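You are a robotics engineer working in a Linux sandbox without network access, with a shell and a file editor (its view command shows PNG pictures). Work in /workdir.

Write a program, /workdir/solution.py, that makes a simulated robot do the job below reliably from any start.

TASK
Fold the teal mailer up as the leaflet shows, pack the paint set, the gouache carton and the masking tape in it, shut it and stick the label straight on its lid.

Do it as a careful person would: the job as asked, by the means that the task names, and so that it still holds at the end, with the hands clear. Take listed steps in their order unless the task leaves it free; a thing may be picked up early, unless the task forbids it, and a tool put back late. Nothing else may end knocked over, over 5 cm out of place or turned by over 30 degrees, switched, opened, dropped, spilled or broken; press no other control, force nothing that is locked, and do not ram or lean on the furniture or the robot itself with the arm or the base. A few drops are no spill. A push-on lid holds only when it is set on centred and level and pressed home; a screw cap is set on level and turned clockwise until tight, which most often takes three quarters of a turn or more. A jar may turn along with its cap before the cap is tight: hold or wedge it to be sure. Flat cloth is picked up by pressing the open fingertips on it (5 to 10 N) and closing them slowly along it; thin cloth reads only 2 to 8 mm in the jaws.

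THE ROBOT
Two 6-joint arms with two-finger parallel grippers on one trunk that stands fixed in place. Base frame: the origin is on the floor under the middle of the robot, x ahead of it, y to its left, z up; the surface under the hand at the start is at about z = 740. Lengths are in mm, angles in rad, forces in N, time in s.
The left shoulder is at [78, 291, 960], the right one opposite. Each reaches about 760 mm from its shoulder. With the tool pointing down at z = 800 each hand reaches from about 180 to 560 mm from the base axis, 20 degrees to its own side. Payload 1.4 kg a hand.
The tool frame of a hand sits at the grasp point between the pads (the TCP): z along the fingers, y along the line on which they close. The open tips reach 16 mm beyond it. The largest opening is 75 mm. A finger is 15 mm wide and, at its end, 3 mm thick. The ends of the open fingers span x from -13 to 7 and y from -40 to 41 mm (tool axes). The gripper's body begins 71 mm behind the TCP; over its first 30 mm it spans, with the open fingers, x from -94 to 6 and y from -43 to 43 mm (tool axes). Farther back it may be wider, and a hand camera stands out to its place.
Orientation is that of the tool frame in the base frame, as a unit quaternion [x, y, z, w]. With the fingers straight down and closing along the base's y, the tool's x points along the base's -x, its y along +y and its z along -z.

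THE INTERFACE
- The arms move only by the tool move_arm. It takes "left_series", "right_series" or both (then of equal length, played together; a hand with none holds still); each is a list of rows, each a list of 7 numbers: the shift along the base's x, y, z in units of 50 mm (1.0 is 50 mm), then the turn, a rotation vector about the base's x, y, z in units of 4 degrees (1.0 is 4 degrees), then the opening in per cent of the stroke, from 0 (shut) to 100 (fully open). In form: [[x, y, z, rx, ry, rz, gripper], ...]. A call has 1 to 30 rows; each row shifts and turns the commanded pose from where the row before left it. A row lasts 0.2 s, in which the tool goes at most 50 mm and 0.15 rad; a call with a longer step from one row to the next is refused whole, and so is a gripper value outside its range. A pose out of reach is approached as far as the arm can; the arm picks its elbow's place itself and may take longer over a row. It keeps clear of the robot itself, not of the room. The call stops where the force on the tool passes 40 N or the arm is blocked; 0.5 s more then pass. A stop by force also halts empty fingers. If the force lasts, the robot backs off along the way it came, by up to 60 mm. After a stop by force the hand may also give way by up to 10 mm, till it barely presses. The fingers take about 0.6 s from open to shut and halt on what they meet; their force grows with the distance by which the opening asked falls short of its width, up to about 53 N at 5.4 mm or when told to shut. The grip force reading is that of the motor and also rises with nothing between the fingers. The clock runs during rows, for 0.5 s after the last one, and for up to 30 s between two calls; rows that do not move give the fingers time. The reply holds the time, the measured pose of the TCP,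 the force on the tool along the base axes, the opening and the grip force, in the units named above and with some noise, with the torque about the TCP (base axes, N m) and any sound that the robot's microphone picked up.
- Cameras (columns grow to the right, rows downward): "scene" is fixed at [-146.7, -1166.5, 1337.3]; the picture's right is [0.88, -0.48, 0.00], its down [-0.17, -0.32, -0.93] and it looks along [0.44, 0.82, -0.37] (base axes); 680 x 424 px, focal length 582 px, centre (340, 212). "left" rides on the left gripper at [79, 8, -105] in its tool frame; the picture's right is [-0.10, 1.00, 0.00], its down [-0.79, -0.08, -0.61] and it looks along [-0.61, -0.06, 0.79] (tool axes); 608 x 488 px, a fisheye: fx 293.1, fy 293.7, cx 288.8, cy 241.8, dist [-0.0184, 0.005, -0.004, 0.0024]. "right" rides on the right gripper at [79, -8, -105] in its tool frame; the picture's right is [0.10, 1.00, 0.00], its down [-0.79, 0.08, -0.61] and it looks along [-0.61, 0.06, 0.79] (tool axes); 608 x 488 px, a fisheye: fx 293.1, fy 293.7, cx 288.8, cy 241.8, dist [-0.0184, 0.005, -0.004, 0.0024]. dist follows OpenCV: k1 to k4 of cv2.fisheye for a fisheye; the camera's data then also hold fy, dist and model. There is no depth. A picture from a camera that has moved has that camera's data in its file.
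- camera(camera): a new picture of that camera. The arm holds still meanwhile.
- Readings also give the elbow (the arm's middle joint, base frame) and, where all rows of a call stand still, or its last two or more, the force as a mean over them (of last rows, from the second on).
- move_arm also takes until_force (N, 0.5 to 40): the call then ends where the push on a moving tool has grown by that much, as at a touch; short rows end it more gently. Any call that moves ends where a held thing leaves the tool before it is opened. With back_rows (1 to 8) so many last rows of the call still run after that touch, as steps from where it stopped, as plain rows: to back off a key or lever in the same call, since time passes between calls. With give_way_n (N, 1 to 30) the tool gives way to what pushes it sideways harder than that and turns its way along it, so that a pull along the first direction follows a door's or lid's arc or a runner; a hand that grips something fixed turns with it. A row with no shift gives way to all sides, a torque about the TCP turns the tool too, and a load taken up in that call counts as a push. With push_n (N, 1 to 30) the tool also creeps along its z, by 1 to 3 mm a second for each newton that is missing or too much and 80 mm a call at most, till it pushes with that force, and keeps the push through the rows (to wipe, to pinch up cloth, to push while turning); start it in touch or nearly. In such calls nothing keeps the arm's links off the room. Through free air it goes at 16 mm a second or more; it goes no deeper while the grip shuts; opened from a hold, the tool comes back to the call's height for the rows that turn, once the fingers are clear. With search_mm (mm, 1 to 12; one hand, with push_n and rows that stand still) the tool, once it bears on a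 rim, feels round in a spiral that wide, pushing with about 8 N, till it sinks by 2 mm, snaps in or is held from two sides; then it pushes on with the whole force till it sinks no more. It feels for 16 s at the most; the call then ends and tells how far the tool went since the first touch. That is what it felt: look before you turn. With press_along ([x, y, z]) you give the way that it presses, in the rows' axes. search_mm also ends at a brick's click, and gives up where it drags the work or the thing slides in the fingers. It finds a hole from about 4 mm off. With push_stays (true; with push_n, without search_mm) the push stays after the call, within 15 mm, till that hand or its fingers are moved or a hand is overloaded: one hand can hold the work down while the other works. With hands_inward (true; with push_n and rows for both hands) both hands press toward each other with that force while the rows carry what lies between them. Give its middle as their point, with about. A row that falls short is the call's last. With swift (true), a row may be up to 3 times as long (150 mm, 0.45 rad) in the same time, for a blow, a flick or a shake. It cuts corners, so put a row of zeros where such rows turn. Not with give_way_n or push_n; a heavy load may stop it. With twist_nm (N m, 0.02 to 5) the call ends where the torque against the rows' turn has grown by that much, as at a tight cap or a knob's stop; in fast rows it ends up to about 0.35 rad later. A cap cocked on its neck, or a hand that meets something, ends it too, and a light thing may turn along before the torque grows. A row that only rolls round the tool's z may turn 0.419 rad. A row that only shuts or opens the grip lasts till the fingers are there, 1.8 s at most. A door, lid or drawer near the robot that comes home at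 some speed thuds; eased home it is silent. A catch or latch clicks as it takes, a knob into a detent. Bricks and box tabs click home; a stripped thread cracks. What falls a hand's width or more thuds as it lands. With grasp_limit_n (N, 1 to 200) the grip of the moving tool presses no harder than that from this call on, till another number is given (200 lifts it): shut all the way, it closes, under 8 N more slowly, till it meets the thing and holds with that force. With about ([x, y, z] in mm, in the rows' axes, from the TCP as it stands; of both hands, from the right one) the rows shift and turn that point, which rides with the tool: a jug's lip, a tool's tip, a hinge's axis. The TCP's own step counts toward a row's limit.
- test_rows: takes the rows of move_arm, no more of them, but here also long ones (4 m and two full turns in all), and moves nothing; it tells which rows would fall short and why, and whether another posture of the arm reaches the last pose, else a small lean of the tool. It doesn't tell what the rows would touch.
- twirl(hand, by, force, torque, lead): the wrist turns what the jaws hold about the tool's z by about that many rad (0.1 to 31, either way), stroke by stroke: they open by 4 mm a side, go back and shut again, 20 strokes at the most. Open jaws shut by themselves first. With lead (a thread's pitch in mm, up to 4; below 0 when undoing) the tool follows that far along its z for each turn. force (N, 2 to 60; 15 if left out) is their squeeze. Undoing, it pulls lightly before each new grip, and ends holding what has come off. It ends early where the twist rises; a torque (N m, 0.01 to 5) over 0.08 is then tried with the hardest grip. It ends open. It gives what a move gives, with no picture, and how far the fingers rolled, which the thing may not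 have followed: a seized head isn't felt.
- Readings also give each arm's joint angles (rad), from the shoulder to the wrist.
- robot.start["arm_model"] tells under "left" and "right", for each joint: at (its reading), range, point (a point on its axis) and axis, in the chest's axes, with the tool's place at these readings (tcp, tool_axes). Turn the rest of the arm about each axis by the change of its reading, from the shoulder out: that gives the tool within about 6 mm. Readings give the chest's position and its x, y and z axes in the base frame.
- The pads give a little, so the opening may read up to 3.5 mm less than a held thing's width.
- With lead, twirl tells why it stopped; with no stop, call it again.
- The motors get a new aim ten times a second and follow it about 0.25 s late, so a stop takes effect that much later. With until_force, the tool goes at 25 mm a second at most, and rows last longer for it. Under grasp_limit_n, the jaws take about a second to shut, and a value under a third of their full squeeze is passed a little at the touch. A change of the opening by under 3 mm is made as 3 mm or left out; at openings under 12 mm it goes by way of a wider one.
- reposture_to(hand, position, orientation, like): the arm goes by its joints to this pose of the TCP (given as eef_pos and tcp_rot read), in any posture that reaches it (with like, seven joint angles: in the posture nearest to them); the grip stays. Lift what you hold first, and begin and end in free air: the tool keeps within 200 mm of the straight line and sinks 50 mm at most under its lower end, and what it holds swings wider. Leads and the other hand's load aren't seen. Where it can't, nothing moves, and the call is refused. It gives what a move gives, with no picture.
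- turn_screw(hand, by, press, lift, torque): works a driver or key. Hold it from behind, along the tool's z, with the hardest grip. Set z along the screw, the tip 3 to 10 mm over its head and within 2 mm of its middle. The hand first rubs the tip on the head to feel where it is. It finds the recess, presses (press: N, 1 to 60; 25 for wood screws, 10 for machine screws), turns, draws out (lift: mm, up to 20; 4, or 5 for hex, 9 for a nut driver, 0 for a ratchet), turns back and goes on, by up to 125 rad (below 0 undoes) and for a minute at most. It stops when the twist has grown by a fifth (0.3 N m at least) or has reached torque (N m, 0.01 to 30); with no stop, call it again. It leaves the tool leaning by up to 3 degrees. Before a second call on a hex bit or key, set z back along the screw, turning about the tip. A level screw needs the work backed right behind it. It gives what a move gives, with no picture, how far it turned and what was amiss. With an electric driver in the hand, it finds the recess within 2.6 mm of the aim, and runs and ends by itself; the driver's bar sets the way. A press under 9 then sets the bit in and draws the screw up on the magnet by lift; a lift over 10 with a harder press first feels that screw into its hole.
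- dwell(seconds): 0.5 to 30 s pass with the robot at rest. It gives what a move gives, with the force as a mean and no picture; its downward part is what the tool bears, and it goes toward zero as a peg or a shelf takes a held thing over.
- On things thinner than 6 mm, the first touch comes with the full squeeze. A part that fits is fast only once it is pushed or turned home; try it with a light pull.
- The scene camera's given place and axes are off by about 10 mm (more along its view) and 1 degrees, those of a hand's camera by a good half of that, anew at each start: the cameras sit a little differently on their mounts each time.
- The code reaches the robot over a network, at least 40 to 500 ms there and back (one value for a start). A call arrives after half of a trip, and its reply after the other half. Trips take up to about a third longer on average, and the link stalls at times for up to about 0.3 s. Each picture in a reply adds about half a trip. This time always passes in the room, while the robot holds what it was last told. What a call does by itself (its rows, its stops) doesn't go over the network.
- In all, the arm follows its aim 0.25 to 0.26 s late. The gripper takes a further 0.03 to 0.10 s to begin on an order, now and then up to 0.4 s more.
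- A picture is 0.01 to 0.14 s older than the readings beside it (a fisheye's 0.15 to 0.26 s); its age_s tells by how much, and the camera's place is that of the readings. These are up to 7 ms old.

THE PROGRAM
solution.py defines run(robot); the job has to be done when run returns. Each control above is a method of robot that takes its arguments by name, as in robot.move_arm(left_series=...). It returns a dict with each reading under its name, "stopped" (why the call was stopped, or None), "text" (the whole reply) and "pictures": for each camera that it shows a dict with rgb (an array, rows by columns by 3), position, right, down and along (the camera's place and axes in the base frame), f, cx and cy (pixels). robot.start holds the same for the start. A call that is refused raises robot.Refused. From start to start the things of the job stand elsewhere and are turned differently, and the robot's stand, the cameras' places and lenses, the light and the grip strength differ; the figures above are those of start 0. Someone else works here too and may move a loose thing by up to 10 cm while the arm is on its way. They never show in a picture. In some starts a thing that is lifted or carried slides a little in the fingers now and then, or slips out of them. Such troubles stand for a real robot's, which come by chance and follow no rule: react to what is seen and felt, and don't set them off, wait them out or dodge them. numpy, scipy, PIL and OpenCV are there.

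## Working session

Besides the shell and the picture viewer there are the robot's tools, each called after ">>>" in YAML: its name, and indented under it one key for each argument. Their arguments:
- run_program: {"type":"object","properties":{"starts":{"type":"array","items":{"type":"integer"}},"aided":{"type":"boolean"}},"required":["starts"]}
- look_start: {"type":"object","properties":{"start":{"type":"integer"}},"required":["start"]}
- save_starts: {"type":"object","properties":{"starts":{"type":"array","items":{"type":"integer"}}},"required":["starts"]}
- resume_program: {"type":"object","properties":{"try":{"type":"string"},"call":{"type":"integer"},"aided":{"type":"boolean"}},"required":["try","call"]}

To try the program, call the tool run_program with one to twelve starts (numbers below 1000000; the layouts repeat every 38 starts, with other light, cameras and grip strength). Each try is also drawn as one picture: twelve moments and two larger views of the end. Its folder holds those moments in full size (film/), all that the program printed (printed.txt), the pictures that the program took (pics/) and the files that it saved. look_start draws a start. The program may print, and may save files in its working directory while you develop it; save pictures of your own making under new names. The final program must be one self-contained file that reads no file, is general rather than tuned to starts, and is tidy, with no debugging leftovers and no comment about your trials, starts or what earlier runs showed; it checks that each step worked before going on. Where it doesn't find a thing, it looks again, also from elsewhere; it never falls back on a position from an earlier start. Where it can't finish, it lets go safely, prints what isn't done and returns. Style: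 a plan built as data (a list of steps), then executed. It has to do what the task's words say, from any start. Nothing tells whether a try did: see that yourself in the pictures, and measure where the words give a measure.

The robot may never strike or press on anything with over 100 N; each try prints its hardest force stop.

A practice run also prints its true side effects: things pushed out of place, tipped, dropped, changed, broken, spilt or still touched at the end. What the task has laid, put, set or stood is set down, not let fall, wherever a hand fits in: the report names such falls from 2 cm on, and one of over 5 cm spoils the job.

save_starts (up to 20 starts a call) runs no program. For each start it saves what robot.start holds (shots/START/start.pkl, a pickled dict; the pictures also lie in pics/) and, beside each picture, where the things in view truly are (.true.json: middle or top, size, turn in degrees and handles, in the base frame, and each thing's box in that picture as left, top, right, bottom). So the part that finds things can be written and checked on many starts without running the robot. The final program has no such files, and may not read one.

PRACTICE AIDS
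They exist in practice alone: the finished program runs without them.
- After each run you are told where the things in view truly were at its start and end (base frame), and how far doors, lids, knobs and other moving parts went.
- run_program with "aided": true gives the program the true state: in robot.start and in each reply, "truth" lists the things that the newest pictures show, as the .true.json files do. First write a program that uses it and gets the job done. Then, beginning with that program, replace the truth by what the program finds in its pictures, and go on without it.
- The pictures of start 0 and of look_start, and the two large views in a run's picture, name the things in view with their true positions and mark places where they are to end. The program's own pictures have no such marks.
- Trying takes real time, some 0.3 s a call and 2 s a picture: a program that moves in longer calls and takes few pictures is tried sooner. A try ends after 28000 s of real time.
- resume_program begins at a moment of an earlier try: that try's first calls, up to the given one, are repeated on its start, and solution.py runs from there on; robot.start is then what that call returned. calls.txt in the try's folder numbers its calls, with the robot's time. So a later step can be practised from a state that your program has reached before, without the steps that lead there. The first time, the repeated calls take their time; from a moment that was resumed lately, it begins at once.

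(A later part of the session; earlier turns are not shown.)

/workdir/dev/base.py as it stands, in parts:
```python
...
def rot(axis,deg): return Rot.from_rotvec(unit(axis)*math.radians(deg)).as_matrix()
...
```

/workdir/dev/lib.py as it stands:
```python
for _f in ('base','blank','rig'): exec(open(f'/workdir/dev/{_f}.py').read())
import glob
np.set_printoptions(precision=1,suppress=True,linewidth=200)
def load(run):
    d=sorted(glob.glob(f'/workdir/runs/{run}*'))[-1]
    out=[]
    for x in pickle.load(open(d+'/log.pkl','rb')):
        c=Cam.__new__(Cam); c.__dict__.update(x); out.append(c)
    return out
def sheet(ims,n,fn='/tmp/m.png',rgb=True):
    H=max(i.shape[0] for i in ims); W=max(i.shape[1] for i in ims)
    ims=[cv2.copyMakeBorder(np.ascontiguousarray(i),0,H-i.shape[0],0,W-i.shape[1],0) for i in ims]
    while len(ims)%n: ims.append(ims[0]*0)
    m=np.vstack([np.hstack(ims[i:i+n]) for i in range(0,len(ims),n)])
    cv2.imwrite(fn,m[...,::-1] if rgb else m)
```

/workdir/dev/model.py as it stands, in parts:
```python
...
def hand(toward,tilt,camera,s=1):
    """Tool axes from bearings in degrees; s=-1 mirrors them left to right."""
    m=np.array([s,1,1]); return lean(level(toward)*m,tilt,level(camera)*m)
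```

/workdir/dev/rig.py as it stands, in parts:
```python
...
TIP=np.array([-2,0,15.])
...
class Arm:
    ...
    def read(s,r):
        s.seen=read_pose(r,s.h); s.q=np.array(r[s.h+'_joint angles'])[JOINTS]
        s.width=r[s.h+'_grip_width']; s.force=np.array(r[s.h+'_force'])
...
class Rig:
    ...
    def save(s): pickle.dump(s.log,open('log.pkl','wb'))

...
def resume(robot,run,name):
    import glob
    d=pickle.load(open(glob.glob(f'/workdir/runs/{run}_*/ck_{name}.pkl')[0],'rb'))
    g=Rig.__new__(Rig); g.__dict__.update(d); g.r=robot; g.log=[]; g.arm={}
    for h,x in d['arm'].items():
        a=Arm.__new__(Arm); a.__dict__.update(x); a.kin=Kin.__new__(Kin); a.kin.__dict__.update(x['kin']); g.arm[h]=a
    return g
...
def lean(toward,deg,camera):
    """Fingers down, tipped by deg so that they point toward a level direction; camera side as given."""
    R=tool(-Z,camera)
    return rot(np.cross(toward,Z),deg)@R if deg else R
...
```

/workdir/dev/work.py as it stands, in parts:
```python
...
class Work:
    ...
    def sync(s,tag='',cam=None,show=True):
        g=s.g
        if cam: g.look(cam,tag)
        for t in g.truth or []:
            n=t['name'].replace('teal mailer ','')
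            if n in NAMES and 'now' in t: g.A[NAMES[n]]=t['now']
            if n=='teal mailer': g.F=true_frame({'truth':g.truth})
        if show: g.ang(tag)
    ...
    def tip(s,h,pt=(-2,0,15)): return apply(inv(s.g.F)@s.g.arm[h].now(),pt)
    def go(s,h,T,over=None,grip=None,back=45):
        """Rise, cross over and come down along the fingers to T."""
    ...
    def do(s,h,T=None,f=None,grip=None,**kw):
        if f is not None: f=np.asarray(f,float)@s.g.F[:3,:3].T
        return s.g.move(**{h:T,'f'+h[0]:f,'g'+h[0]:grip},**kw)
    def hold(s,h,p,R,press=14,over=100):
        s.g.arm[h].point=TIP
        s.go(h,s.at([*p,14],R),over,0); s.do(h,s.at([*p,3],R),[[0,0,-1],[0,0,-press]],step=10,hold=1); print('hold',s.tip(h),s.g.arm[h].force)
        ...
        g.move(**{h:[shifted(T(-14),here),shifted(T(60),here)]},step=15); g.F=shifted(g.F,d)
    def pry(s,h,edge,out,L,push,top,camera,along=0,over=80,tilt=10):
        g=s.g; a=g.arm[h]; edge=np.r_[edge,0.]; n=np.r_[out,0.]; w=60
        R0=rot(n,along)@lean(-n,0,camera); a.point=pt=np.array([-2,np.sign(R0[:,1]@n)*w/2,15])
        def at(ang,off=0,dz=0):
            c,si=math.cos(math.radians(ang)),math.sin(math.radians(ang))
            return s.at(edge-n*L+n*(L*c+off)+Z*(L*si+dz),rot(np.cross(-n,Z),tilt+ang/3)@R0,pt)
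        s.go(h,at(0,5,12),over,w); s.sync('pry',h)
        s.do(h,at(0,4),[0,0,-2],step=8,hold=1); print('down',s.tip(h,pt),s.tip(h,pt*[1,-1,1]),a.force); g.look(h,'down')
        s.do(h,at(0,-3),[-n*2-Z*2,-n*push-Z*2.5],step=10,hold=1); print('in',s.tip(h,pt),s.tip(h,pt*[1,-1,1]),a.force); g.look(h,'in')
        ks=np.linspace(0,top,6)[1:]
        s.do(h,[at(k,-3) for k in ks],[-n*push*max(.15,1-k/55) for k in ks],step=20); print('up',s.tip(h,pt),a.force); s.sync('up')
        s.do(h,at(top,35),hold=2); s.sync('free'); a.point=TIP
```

>>> resume_program:
  try: "028_start13"
  call: 50
  aided: true

```text
start 13: the program ran to its end; ended at 102 s after 13 calls; force stops 0; side effects: pc mailer lid is still touched; picture: runs/029_start13/film.png
truly, at the start (base frame, mm): teal mailer middle [388.0, -89.0, 741.0], turned -87.0 degrees; paint set middle [575.0, 148.0, 750.0], turned 70.0 degrees; teal mailer inside top [392.0, -88.0, 743.0], turned -87.0 degrees; gouache carton middle [302.0, 331.0, 751.0], turned -3.0 degrees; masking tape middle [435.0, 272.0, 749.0], turned -115.0 degrees; label middle [300.0, -432.0, 815.0], turned -77.0 degrees; teal mailer right outer wall middle [394.0, -209.0, 741.0], turned to -0.0 degrees (shut 90.0, open 0.0); teal mailer right front ear middle [311.0, -208.0, 741.0], turned to -0.0 degrees (shut 90.0, open 0.0); teal mailer right wall top middle [396.0, -240.0, 741.0], turned to 0.0 degrees (shut 90.0, open 0.0); teal mailer front wall middle [304.0, -93.0, 741.0], turned to 0.0 degrees (shut 90.0, open 0.0); teal mailer right inner wall middle [398.0, -271.0, 741.0], turned to 0.0 degrees (shut 90.0, open 0.0); teal mailer right back ear middle [476.0, -199.0, 741.0], turned to 0.0 degrees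 (shut 90.0, open 0.0); teal mailer back wall middle [472.0, -84.0, 741.0], turned to -0.0 degrees (shut 90.0, open 0.0); teal mailer left front ear middle [299.0, 22.0, 741.0], turned to -0.0 degrees (shut 90.0, open 0.0); teal mailer left outer wall middle [381.0, 32.0, 741.0], turned to -0.0 degrees (shut 90.0, open 0.0); teal mailer right lid wing middle [561.0, -181.0, 741.0], turned to 0.0 degrees (shut 90.0, open 0.0)
truly, at the end (base frame, mm): teal mailer middle [348.0, -31.0, 742.0], turned -88.0 degrees; paint set middle [575.0, 148.0, 750.0], turned 70.0 degrees; teal mailer inside top [352.0, -31.0, 743.0], turned -88.0 degrees; gouache carton middle [302.0, 331.0, 751.0], turned -3.0 degrees; masking tape middle [435.0, 272.0, 749.0], turned -115.0 degrees; label middle [300.0, -432.0, 815.0], turned -77.0 degrees; teal mailer lid middle [515.0, -27.0, 741.0], turned to 0.0 degrees (shut 90.0, open 0.0); teal mailer left lid wing middle [513.0, 75.0, 741.0], turned to 0.0 degrees (shut 90.0, open 0.0); teal mailer right lid wing middle [518.0, -129.0, 742.0], turned to 0.3 degrees (shut 90.0, open 0.0); teal mailer right back ear middle [434.0, -144.0, 742.0], turned to 0.0 degrees (shut 90.0, open 0.0); teal mailer tuck flap middle [593.0, -25.0, 741.0], turned to 0.0 degrees (shut 90.0, open 0.0); teal mailer back wall middle [432.0, -29.0, 741.0], turned to -0.0 degrees (shut 90.0, open 0.0); teal mailer left back ear middle [428.0, 86.0, 742.0], turned to 0.0 degrees (shut 90.0, open 0.0); teal mailer right outer wall middle [351.0, -152.0, 742.0], turned to 0.0 degrees (shut 90.0, open 0.0); teal mailer right wall top middle [352.0, -183.0, 742.0], turned to -0.0 degrees (shut 90.0, open 0.0); teal mailer right inner wall middle [353.0, -213.0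, 742.0], turned to -0.0 degrees (shut 90.0, open 0.0)
truly, parts that move: teal mailer right outer wall turns from 90 (shut) to 0 (open) degrees: -0 at the start, -0 to -0 on the way, 0 at the end; teal mailer right front ear turns from 90 (shut) to 0 (open) degrees: -0 at the start, -0 to -0 on the way, 0 at the end; teal mailer right wall top turns from 90 (shut) to 0 (open) degrees: 0 at the start, 0 to 0 on the way, -0 at the end; teal mailer front wall turns from 90 (shut) to 0 (open) degrees: 0 at the start, 0 to 0.1 on the way, 0.1 at the end; teal mailer right inner wall turns from 90 (shut) to 0 (open) degrees: 0 at the start, 0 to 0 on the way, -0 at the end; teal mailer right back ear turns from 90 (shut) to 0 (open) degrees: 0 at the start, 0 to 0 on the way, 0 at the end; teal mailer back wall turns from 90 (shut) to 0 (open) degrees: -0 at the start, -0 to -0 on the way, -0 at the end; teal mailer left front ear turns from 90 (shut) to 0 (open) degrees: -0 at the start, -0 to -0 on the way, 0 at the end
hold [-44.6 165.3   1.3] [ 0.2  1.3 13.5]
held 90.2 @[348, -31, 742] -89 t0
pry 95.4 @[348, -31, 742] -89 t0
down [124.7 140.6   0.2] [ 73.8 170.9   9.9] [-0.3  0.1  6.3]
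in [113.5 149.9   1.4] [ 62.7 179.8  12.7] [-3.9 -3.8  1.6]
up [102.9 155.8  31.4] [ 1.8  0.7 -0.1]
up 100.8 @[348, -31, 742] -88 t0
free 102.3 @[348, -31, 742] -88 t0
```

```bash
cd /workdir; cat > /tmp/f.py <<'E'
exec(open('/workdir/dev/lib.py').read())
L=load('029'); ims=[]
for c in L:
    if c.name in('pry','down','in'): ims.append(cv2.resize(c.rgb[150:350,170:430],None,fx=2.5,fy=2.5,interpolation=cv2.INTER_CUBIC))
sheet(ims,3)
E
python3 /tmp/f.py
```

```text
(no output)
```

View /tmp/m.png

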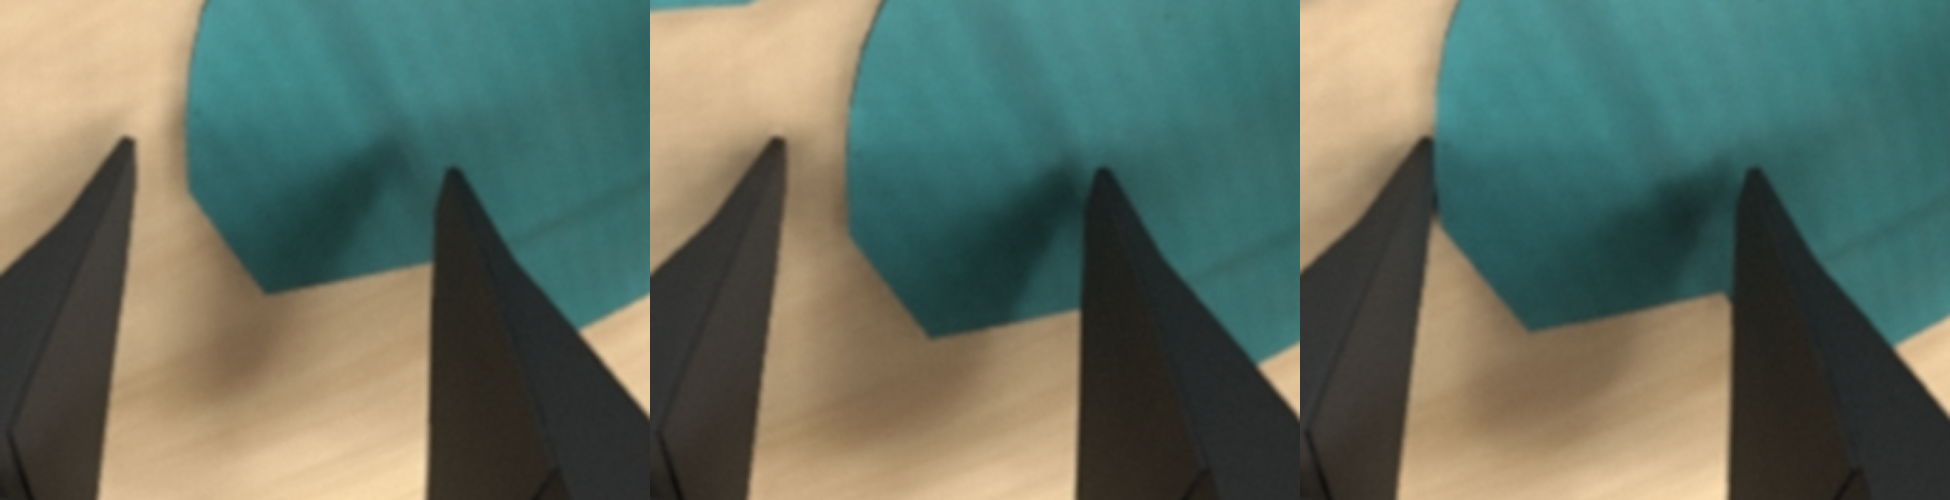

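```bash
cd /workdir/dev; python3 - <<'E'
s=open('work.py').read()
a=s.index("    def pry(")
s=s[:a]+'''    def pry(s,h,edge,out,L,push,top,camera,along=0,over=40,tilt=3,down=5,follow=.3,w=74):
        g=s.g; a=g.arm[h]; edge=np.r_[edge,0.]; n=np.r_[out,0.]
        R0=rot(n,along)@lean(-n,0,camera); a.point=pt=np.array([-2,np.sign(R0[:,1]@n)*w/2,15])
        def at(ang,off=0,dz=0):
            c,si=math.cos(math.radians(ang)),math.sin(math.radians(ang))
            return s.at(edge-n*L+n*(L*c+off)+Z*(L*si+dz),rot(np.cross(-n,Z),tilt+ang*follow)@R0,pt)
        def st(t): p=s.tip(h,pt); print(f'  {t} {(p-edge)@n:.1f} z {p[2]:.1f} {s.tip(h,pt*[1,-1,1])[2]:.1f}',end=';')
        s.go(h,at(0,2,12),over,w)
        s.do(h,at(0,1),[0,0,-1.5],step=8,hold=1); st('down')
        s.do(h,at(0,-5),[-n*2-Z*2,-n*2-Z*down],step=10,hold=1); st('meet')
        s.do(h,at(0,-6),[-n*push-Z*down],step=10,hold=1); st('in')
        ks=np.linspace(0,top,6)[1:]
        s.do(h,[at(k,-6) for k in ks],[-n*push*max(.15,1-k/70) for k in ks],step=20); st('up'); s.sync('up')
        s.do(h,at(top,25),hold=2); s.sync('   free'); a.point=TIP
'''
open('work.py','w').write(s)
E
cat > e13.py <<'E'
def run(robot):
    g=resume(robot,'028','start'); w=Work(g)
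    w.hold('left',[-40,170],hand(30,28,225)); w.sync('held','left')
    for push,tilt,down in ((3,3,5),(5,3,5),(5,1,7),(7,3,7)):
        print(push,tilt,down); w.pry('right',[120,146.5],[.859,-.512],44,push,18,-Y*.859-X*.512,0,tilt=tilt,down=down)
        if g.A.get(('wing',1),0)>3: break
    g.save()
E
./mk.sh base.py blank.py rig.py model.py work.py e13.py; python3 dry.py
```

```text
dry ok 51
```

>>> resume_program:
  try: "028_start13"
  call: 50
  aided: true

```text
start 13: the program ran to its end; ended at 136 s after 32 calls; force stops 0; side effects: pc mailer lid is still touched; picture: runs/030_start13/film.png
truly, at the start (base frame, mm): teal mailer middle [388.0, -89.0, 741.0], turned -87.0 degrees; paint set middle [575.0, 148.0, 750.0], turned 70.0 degrees; teal mailer inside top [392.0, -88.0, 743.0], turned -87.0 degrees; gouache carton middle [302.0, 331.0, 751.0], turned -3.0 degrees; masking tape middle [435.0, 272.0, 749.0], turned -115.0 degrees; label middle [300.0, -432.0, 815.0], turned -77.0 degrees; teal mailer right outer wall middle [394.0, -209.0, 741.0], turned to -0.0 degrees (shut 90.0, open 0.0); teal mailer right front ear middle [311.0, -208.0, 741.0], turned to -0.0 degrees (shut 90.0, open 0.0); teal mailer right wall top middle [396.0, -240.0, 741.0], turned to 0.0 degrees (shut 90.0, open 0.0); teal mailer front wall middle [304.0, -93.0, 741.0], turned to 0.0 degrees (shut 90.0, open 0.0); teal mailer right inner wall middle [398.0, -271.0, 741.0], turned to 0.0 degrees (shut 90.0, open 0.0); teal mailer right back ear middle [476.0, -199.0, 741.0], turned to 0.0 degrees (shut 90.0, open 0.0); teal mailer back wall middle [472.0, -84.0, 741.0], turned to -0.0 degrees (shut 90.0, open 0.0); teal mailer left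 front ear middle [299.0, 22.0, 741.0], turned to -0.0 degrees (shut 90.0, open 0.0); teal mailer left outer wall middle [381.0, 32.0, 741.0], turned to -0.0 degrees (shut 90.0, open 0.0); teal mailer right lid wing middle [561.0, -181.0, 741.0], turned to 0.0 degrees (shut 90.0, open 0.0)
truly, at the end (base frame, mm): teal mailer middle [349.0, -33.0, 742.0], turned -88.0 degrees; paint set middle [575.0, 148.0, 750.0], turned 70.0 degrees; teal mailer inside top [353.0, -32.0, 743.0], turned -88.0 degrees; gouache carton middle [302.0, 331.0, 751.0], turned -3.0 degrees; masking tape middle [435.0, 272.0, 749.0], turned -115.0 degrees; label middle [300.0, -432.0, 815.0], turned -77.0 degrees; teal mailer right lid wing middle [521.0, -128.0, 741.0], turned to 0.0 degrees (shut 90.0, open 0.0); teal mailer lid middle [516.0, -26.0, 741.0], turned to 0.0 degrees (shut 90.0, open 0.0); teal mailer left lid wing middle [513.0, 76.0, 741.0], turned to 0.0 degrees (shut 90.0, open 0.0); teal mailer right back ear middle [437.0, -144.0, 742.0], turned to 0.0 degrees (shut 90.0, open 0.0); teal mailer tuck flap middle [594.0, -23.0, 742.0], turned to 0.0 degrees (shut 90.0, open 0.0); teal mailer back wall middle [434.0, -29.0, 741.0], turned to -0.0 degrees (shut 90.0, open 0.0); teal mailer left back ear middle [428.0, 85.0, 742.0], turned to 0.0 degrees (shut 90.0, open 0.0); teal mailer right outer wall middle [354.0, -153.0, 742.0], turned to 0.0 degrees (shut 90.0, open 0.0); teal mailer right wall top middle [355.0, -184.0, 742.0], turned to -0.0 degrees (shut 90.0, open 0.0); teal mailer right inner wall middle [357.0, -215.0, 742.0], turned to -0.0 degrees (shut 90.0, open 0.0)
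truly, parts that move: teal mailer right outer wall turns from 90 (shut) to 0 (open) degrees: -0 at the start, -0 to -0 on the way, 0 at the end; teal mailer right front ear turns from 90 (shut) to 0 (open) degrees: -0 at the start, -0 to -0 on the way, 0 at the end; teal mailer right wall top turns from 90 (shut) to 0 (open) degrees: 0 at the start, 0 to 0 on the way, -0 at the end; teal mailer front wall turns from 90 (shut) to 0 (open) degrees: 0 at the start, 0 to 0 on the way, 0 at the end; teal mailer right inner wall turns from 90 (shut) to 0 (open) degrees: 0 at the start, 0 to 0 on the way, -0 at the end; teal mailer right back ear turns from 90 (shut) to 0 (open) degrees: 0 at the start, 0 to 0 on the way, 0 at the end; teal mailer back wall turns from 90 (shut) to 0 (open) degrees: -0 at the start, -0 to -0 on the way, -0 at the end; teal mailer left front ear turns from 90 (shut) to 0 (open) degrees: -0 at the start, -0 to -0 on the way, 0 at the end
hold [-43.9 165.8   1. ] [-0.2  1.2 15.5]
held 90.2 @[348, -31, 742] -89 t0
3 3 5
  down 1.7 z 0.1 3.8;  meet -5.6 z -0.5 3.8;  in -6.1 z -0.5 3.7;  up -21.0 z 18.7 33.3;up 101.8 @[348, -31, 742] -89 t0
   free 103.4 @[348, -31, 742] -89 t0
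5 3 5
  down 2.6 z 0.4 4.3;  meet -4.9 z 0.1 4.2;  in -7.1 z -0.1 4.3;  up -7.4 z 8.7 19.0;up 112.5 @[348, -31, 742] -88 t0 rlw=10
   free 113.9 @[348, -31, 742] -88 t0
5 1 7
  down 2.0 z 2.6 3.6;  meet -3.6 z 1.4 2.8;  in -4.6 z 1.7 3.1;  up -24.6 z 16.8 29.5;up 123.2 @[348, -31, 742] -88 t0
   free 124.7 @[348, -31, 742] -88 t0
7 3 7
  down 2.0 z 1.3 4.7;  meet -0.6 z -0.9 1.9;  in -5.8 z 0.5 4.7;  up -6.5 z 8.6 18.6;up 134.4 @[349, -32, 742] -88 t0 rlw=11
   free 135.9 @[349, -33, 742] -88 t0
```

```bash
cd /workdir; ls; ls dev; cat dev/mk.sh; cat dev/base.py dev/blank.py
```

```text
__pycache__
dev
pics
runs
shots
solution.py
start0
base.py
blank.py
dry.py
e1.py
e10.py
e11.py
e12.py
e13.py
e2.py
e3.py
e4.py
e5.py
e6.py
e7.py
e8.py
e9.py
lib.py
mk.sh
model.py
rig.py
v.py
work.py
#!/bin/bash
# usage: mk.sh file...  -> concatenates into solution.py
cd /workdir/dev; cat "$@" > ../solution.py; python3 -m py_compile ../solution.py
import math, time, pickle
import numpy as np, cv2
from scipy.spatial.transform import Rotation as Rot

np.set_printoptions(precision=1,suppress=True,linewidth=200)
HANDS=('left','right')
def unit(v):
    v=np.asarray(v,float); return v/np.linalg.norm(v)
def rot(axis,deg): return Rot.from_rotvec(unit(axis)*math.radians(deg)).as_matrix()
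def pose(p,R):
    T=np.eye(4); T[:3,:3]=R; T[:3,3]=p; return T
DOWN=np.diag([-1.,1,-1])
def tool(z,x):
    z=unit(z); x=np.asarray(x,float); x=unit(x-z*(x@z)); return np.c_[x,np.cross(z,x),z]
def read_pose(r,h): return pose(r[h+'_eef_pos'],Rot.from_quat(r[h+'_tcp_rot']).as_matrix())

class Kin:
    def __init__(s,start,h):
        m=start['arm_model'][h]; idx=[0,1,3,4,5,6]
        C=np.array(start['chest axes']).T; c=np.array(start['chest position'])
        s.at=np.array(m['at'])[idx]; s.rng=np.array(m['range'])[idx]
        s.pt=np.array(m['point'])[idx]@C.T+c; s.ax=np.array(m['axis'])[idx]@C.T
        s.ax/=np.linalg.norm(s.ax,axis=1)[:,None]
        s.T0=pose(C@np.array(m['tcp'])+c,Rot.from_matrix(C@np.array(m['tool_axes']).T).as_matrix())
    def fk(s,q,jac=False):
        T=np.eye(4); P=[];A=[]
        for i in range(6):
            P.append(T[:3,:3]@s.pt[i]+T[:3,3]); A.append(T[:3,:3]@s.ax[i])
            R=cv2.Rodrigues(s.ax[i]*(q[i]-s.at[i]))[0]
            T=T@pose(s.pt[i]-R@s.pt[i],R)
        T=T@s.T0
        if not jac: return T
        P=np.array(P);A=np.array(A)
        return T,np.r_[np.cross(A,T[:3,3]-P).T,A.T],P,A
    def ik(s,T,q=None,offset=0,lever=200,margin=0):
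        q=(s.at if q is None else q).copy()
        lo,hi=s.rng[:,0]+margin,s.rng[:,1]-margin
        for _ in range(50):
            F,J,_,_=s.fk(q+offset,True)
            e=np.r_[T[:3,3]-F[:3,3],lever*cv2.Rodrigues(T[:3,:3]@F[:3,:3].T)[0].ravel()]
            if np.linalg.norm(e)<.02: break
            J=J*np.r_[1,1,1,lever,lever,lever][:,None]
            for _ in range(2):
                d=np.linalg.solve(J.T@J+25*np.eye(6),J.T@e)
                J=J*~(((q<=lo)&(d<0))|((q>=hi)&(d>0)))
            if np.abs(d).max()<1e-5: break
            q=np.clip(q+d*min(1,.4/np.abs(d).max()),lo,hi)
        return q,np.linalg.norm(e)

class Cam:
    def __init__(s,p):
        s.rgb=p['rgb']; s.f=np.array([p['f'],p.get('fy',p['f'])]); s.c=np.array([p['cx'],p['cy']])
        s.k=np.array(p['dist']) if p.get('model')=='fisheye' else None
        s.T=pose(p['position'],Rot.from_matrix(np.c_[p['right'],p['down'],p['along']]).as_matrix())
    def project(s,P,T=None):
        T=s.T if T is None else T
        X=(np.asarray(P,float)-T[:3,3])@T[:3,:3]
        if s.k is None: return X[...,:2]/np.maximum(X[...,2:],1e-6)*s.f+s.c
        r=np.hypot(X[...,0],X[...,1])+1e-9; t=np.arctan2(r,X[...,2]); t2=np.minimum(t*t,2.5)
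        d=t*(1+t2*(s.k[0]+t2*(s.k[1]+t2*(s.k[2]+t2*s.k[3]))))
        return X[...,:2]*(d/r)[...,None]*s.f+s.c
    def rays(s,uv,T=None):
        T=s.T if T is None else T
        x=(np.asarray(uv,float)-s.c)/s.f
        if s.k is None: v=np.concatenate([x,np.ones_like(x[...,:1])],-1)
        else:
            d=np.hypot(x[...,0],x[...,1])+1e-9; t=d.copy()
            for _ in range(5):
                t2=t*t; t=d/(1+t2*(s.k[0]+t2*(s.k[1]+t2*(s.k[2]+t2*s.k[3]))))
            v=np.concatenate([x*(np.sin(t)/d)[...,None],np.cos(t)[...,None]],-1)
        return v@T[:3,:3].T
    def on_plane(s,uv,z,T=None):
        T=s.T if T is None else T
        v=s.rays(uv,T); return T[:3,3]+v*((z-T[2,3])/v[...,2])[...,None]
    def rectify(s,F,x0,x1,y0,y1,res,z=0,T=None,img=None):
        X,Y=np.meshgrid(np.arange(x0,x1,res),np.arange(y1,y0,-res))
        P=np.stack([X,Y,np.full_like(X,z,float)],-1)@F[:3,:3].T+F[:3,3]
        uv=s.project(P,T).astype(np.float32)
        return cv2.remap(s.rgb if img is None else img,uv[...,0],uv[...,1],cv2.INTER_CUBIC)

BOARD=3.
HALF=[(0,-100.2),(5.5,-101.6),(9.5,-105.5),(10.9,-111),(89.9,-111),(89.9,-109.4),(117.5,-107.3),(141.9,-93.3),(141.9,-63.5),(137.7,-59),
      (148.3,-57),(148.3,-53.8),(208,-50.4),(208,50.4),(148.3,53.8),(148.3,57),(137.7,59),(141.9,63.5),(141.9,93.3),(117.5,107.3),(89.9,109.4),
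      (89.9,115.5),(103,123),(112,133.5),(127.5,159.5),(127.5,198),(82.5,213.5),(82.5,221),(77,221),(77,248),(74.5,258),(68.5,264),(60,267.5),(0,267.5)]
OUTLINE=np.array(HALF+[(-x,y) for x,y in HALF[-2:0:-1]],float)
def edge_samples(poly,step=5.,trim=2.5):
    P=[];N=[];I=[]
    for i,(a,b) in enumerate(zip(poly,np.roll(poly,-1,0))):
        L=np.linalg.norm(b-a)
        if L<9: continue
        d=(b-a)/L
        for t in np.linspace(trim,L-trim,max(2,int(L/step))):
            P.append(a+d*t);N.append((d[1],-d[0]));I.append(i)
    return np.array(P),np.array(N),np.array(I)
def tealness(rgb):
    f=rgb.astype(np.float32); return (f[...,1]-f[...,0])/(f[...,1]+f[...,0]+20)
def sample(img,uv):
    uv=np.asarray(uv,np.float32); return cv2.remap(img,uv[...,0],uv[...,1],cv2.INTER_LINEAR)
def find_edges(cam,uv,n,reach):
    """Offsets along n at which teal gives way to the table."""
    f=cam.rgb.astype(np.float32)
    t=np.arange(-reach-4,reach+4.01,.5)
    S=sample(f,uv[:,None]+t[None,:,None]*n[:,None])
    R,G,B=S[...,0],S[...,1],S[...,2]
    teal=(G-R)/(G+R+20); wood=(R-B)/(R+B+20)
    k=np.arange(8,len(t)-8)
    g=(R[:,k+1]-R[:,k-1]+R[:,k+2]-R[:,k-2])
    ok=(np.maximum(teal[:,k-8],teal[:,k-5])>.14)&(wood[:,k+6]>.06)&(R[:,k+6]>1.4*R[:,k-6])
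    g=np.where(ok,g,0)*(1-.3*np.abs(t[k])/reach)
    j=g.argmax(1); i=np.arange(len(uv)); good=g[i,j]>15
    j=j+8
    w=np.clip(j[:,None]+np.arange(-6,7),0,len(t)-1); r=R[i[:,None],w]
    lo=r[:,:5].min(1); hi=r[:,-2:].mean(1)
    frac=np.clip((r-lo[:,None])/np.maximum(hi-lo,1)[:,None],0,1)
    return t[j]+.5*(6.5-frac.sum(1)),good
def nudge(T,x): return T@pose(x[:3],cv2.Rodrigues(np.asarray(x[3:6])/200.)[0])
def fit_flat(cam,T,reaches=(20,12,6,3,2),full=False):
    """T: the camera's pose in the blank's frame; refined on the outline."""
    P2,N2,I=edge_samples(OUTLINE)
    N=np.c_[N2,np.zeros(len(N2))]; D=np.cross([0,0,1],N)
    for reach in reaches:
        facing=((T[:2,3]-P2)*N2).sum(1)>0
        P=np.c_[P2,np.where(facing,0,BOARD)]
        uv=cam.project(P,T); d=cam.project(P+D,T)-uv; d/=np.linalg.norm(d,axis=1)[:,None]
        n=np.c_[d[:,1],-d[:,0]]; n*=np.sign(((cam.project(P+N,T)-uv)*n).sum(1))[:,None]
        off,good=find_edges(cam,uv,n,reach)
        if good.sum()<20: return T,0,9
        tgt=uv+n*off[:,None]
        for _ in range(4):
            f=lambda x:((cam.project(P,nudge(T,x))-tgt)*n).sum(1)[good]
            r=f(np.zeros(6)); J=np.array([(f(e*.1)-r)/.1 for e in np.eye(6)]).T
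            s=max(.3,1.5*np.median(np.abs(r))); w=1/(1+(r/(2*s))**2)
            T=nudge(T,-np.linalg.solve(J.T@(J*w[:,None])+.01*np.eye(6),J.T@(w*r)))
    if full: return T,P[good],n[good],tgt[good],I[good],r
    return T,int(good.sum()),float(np.median(np.abs(r)))
```

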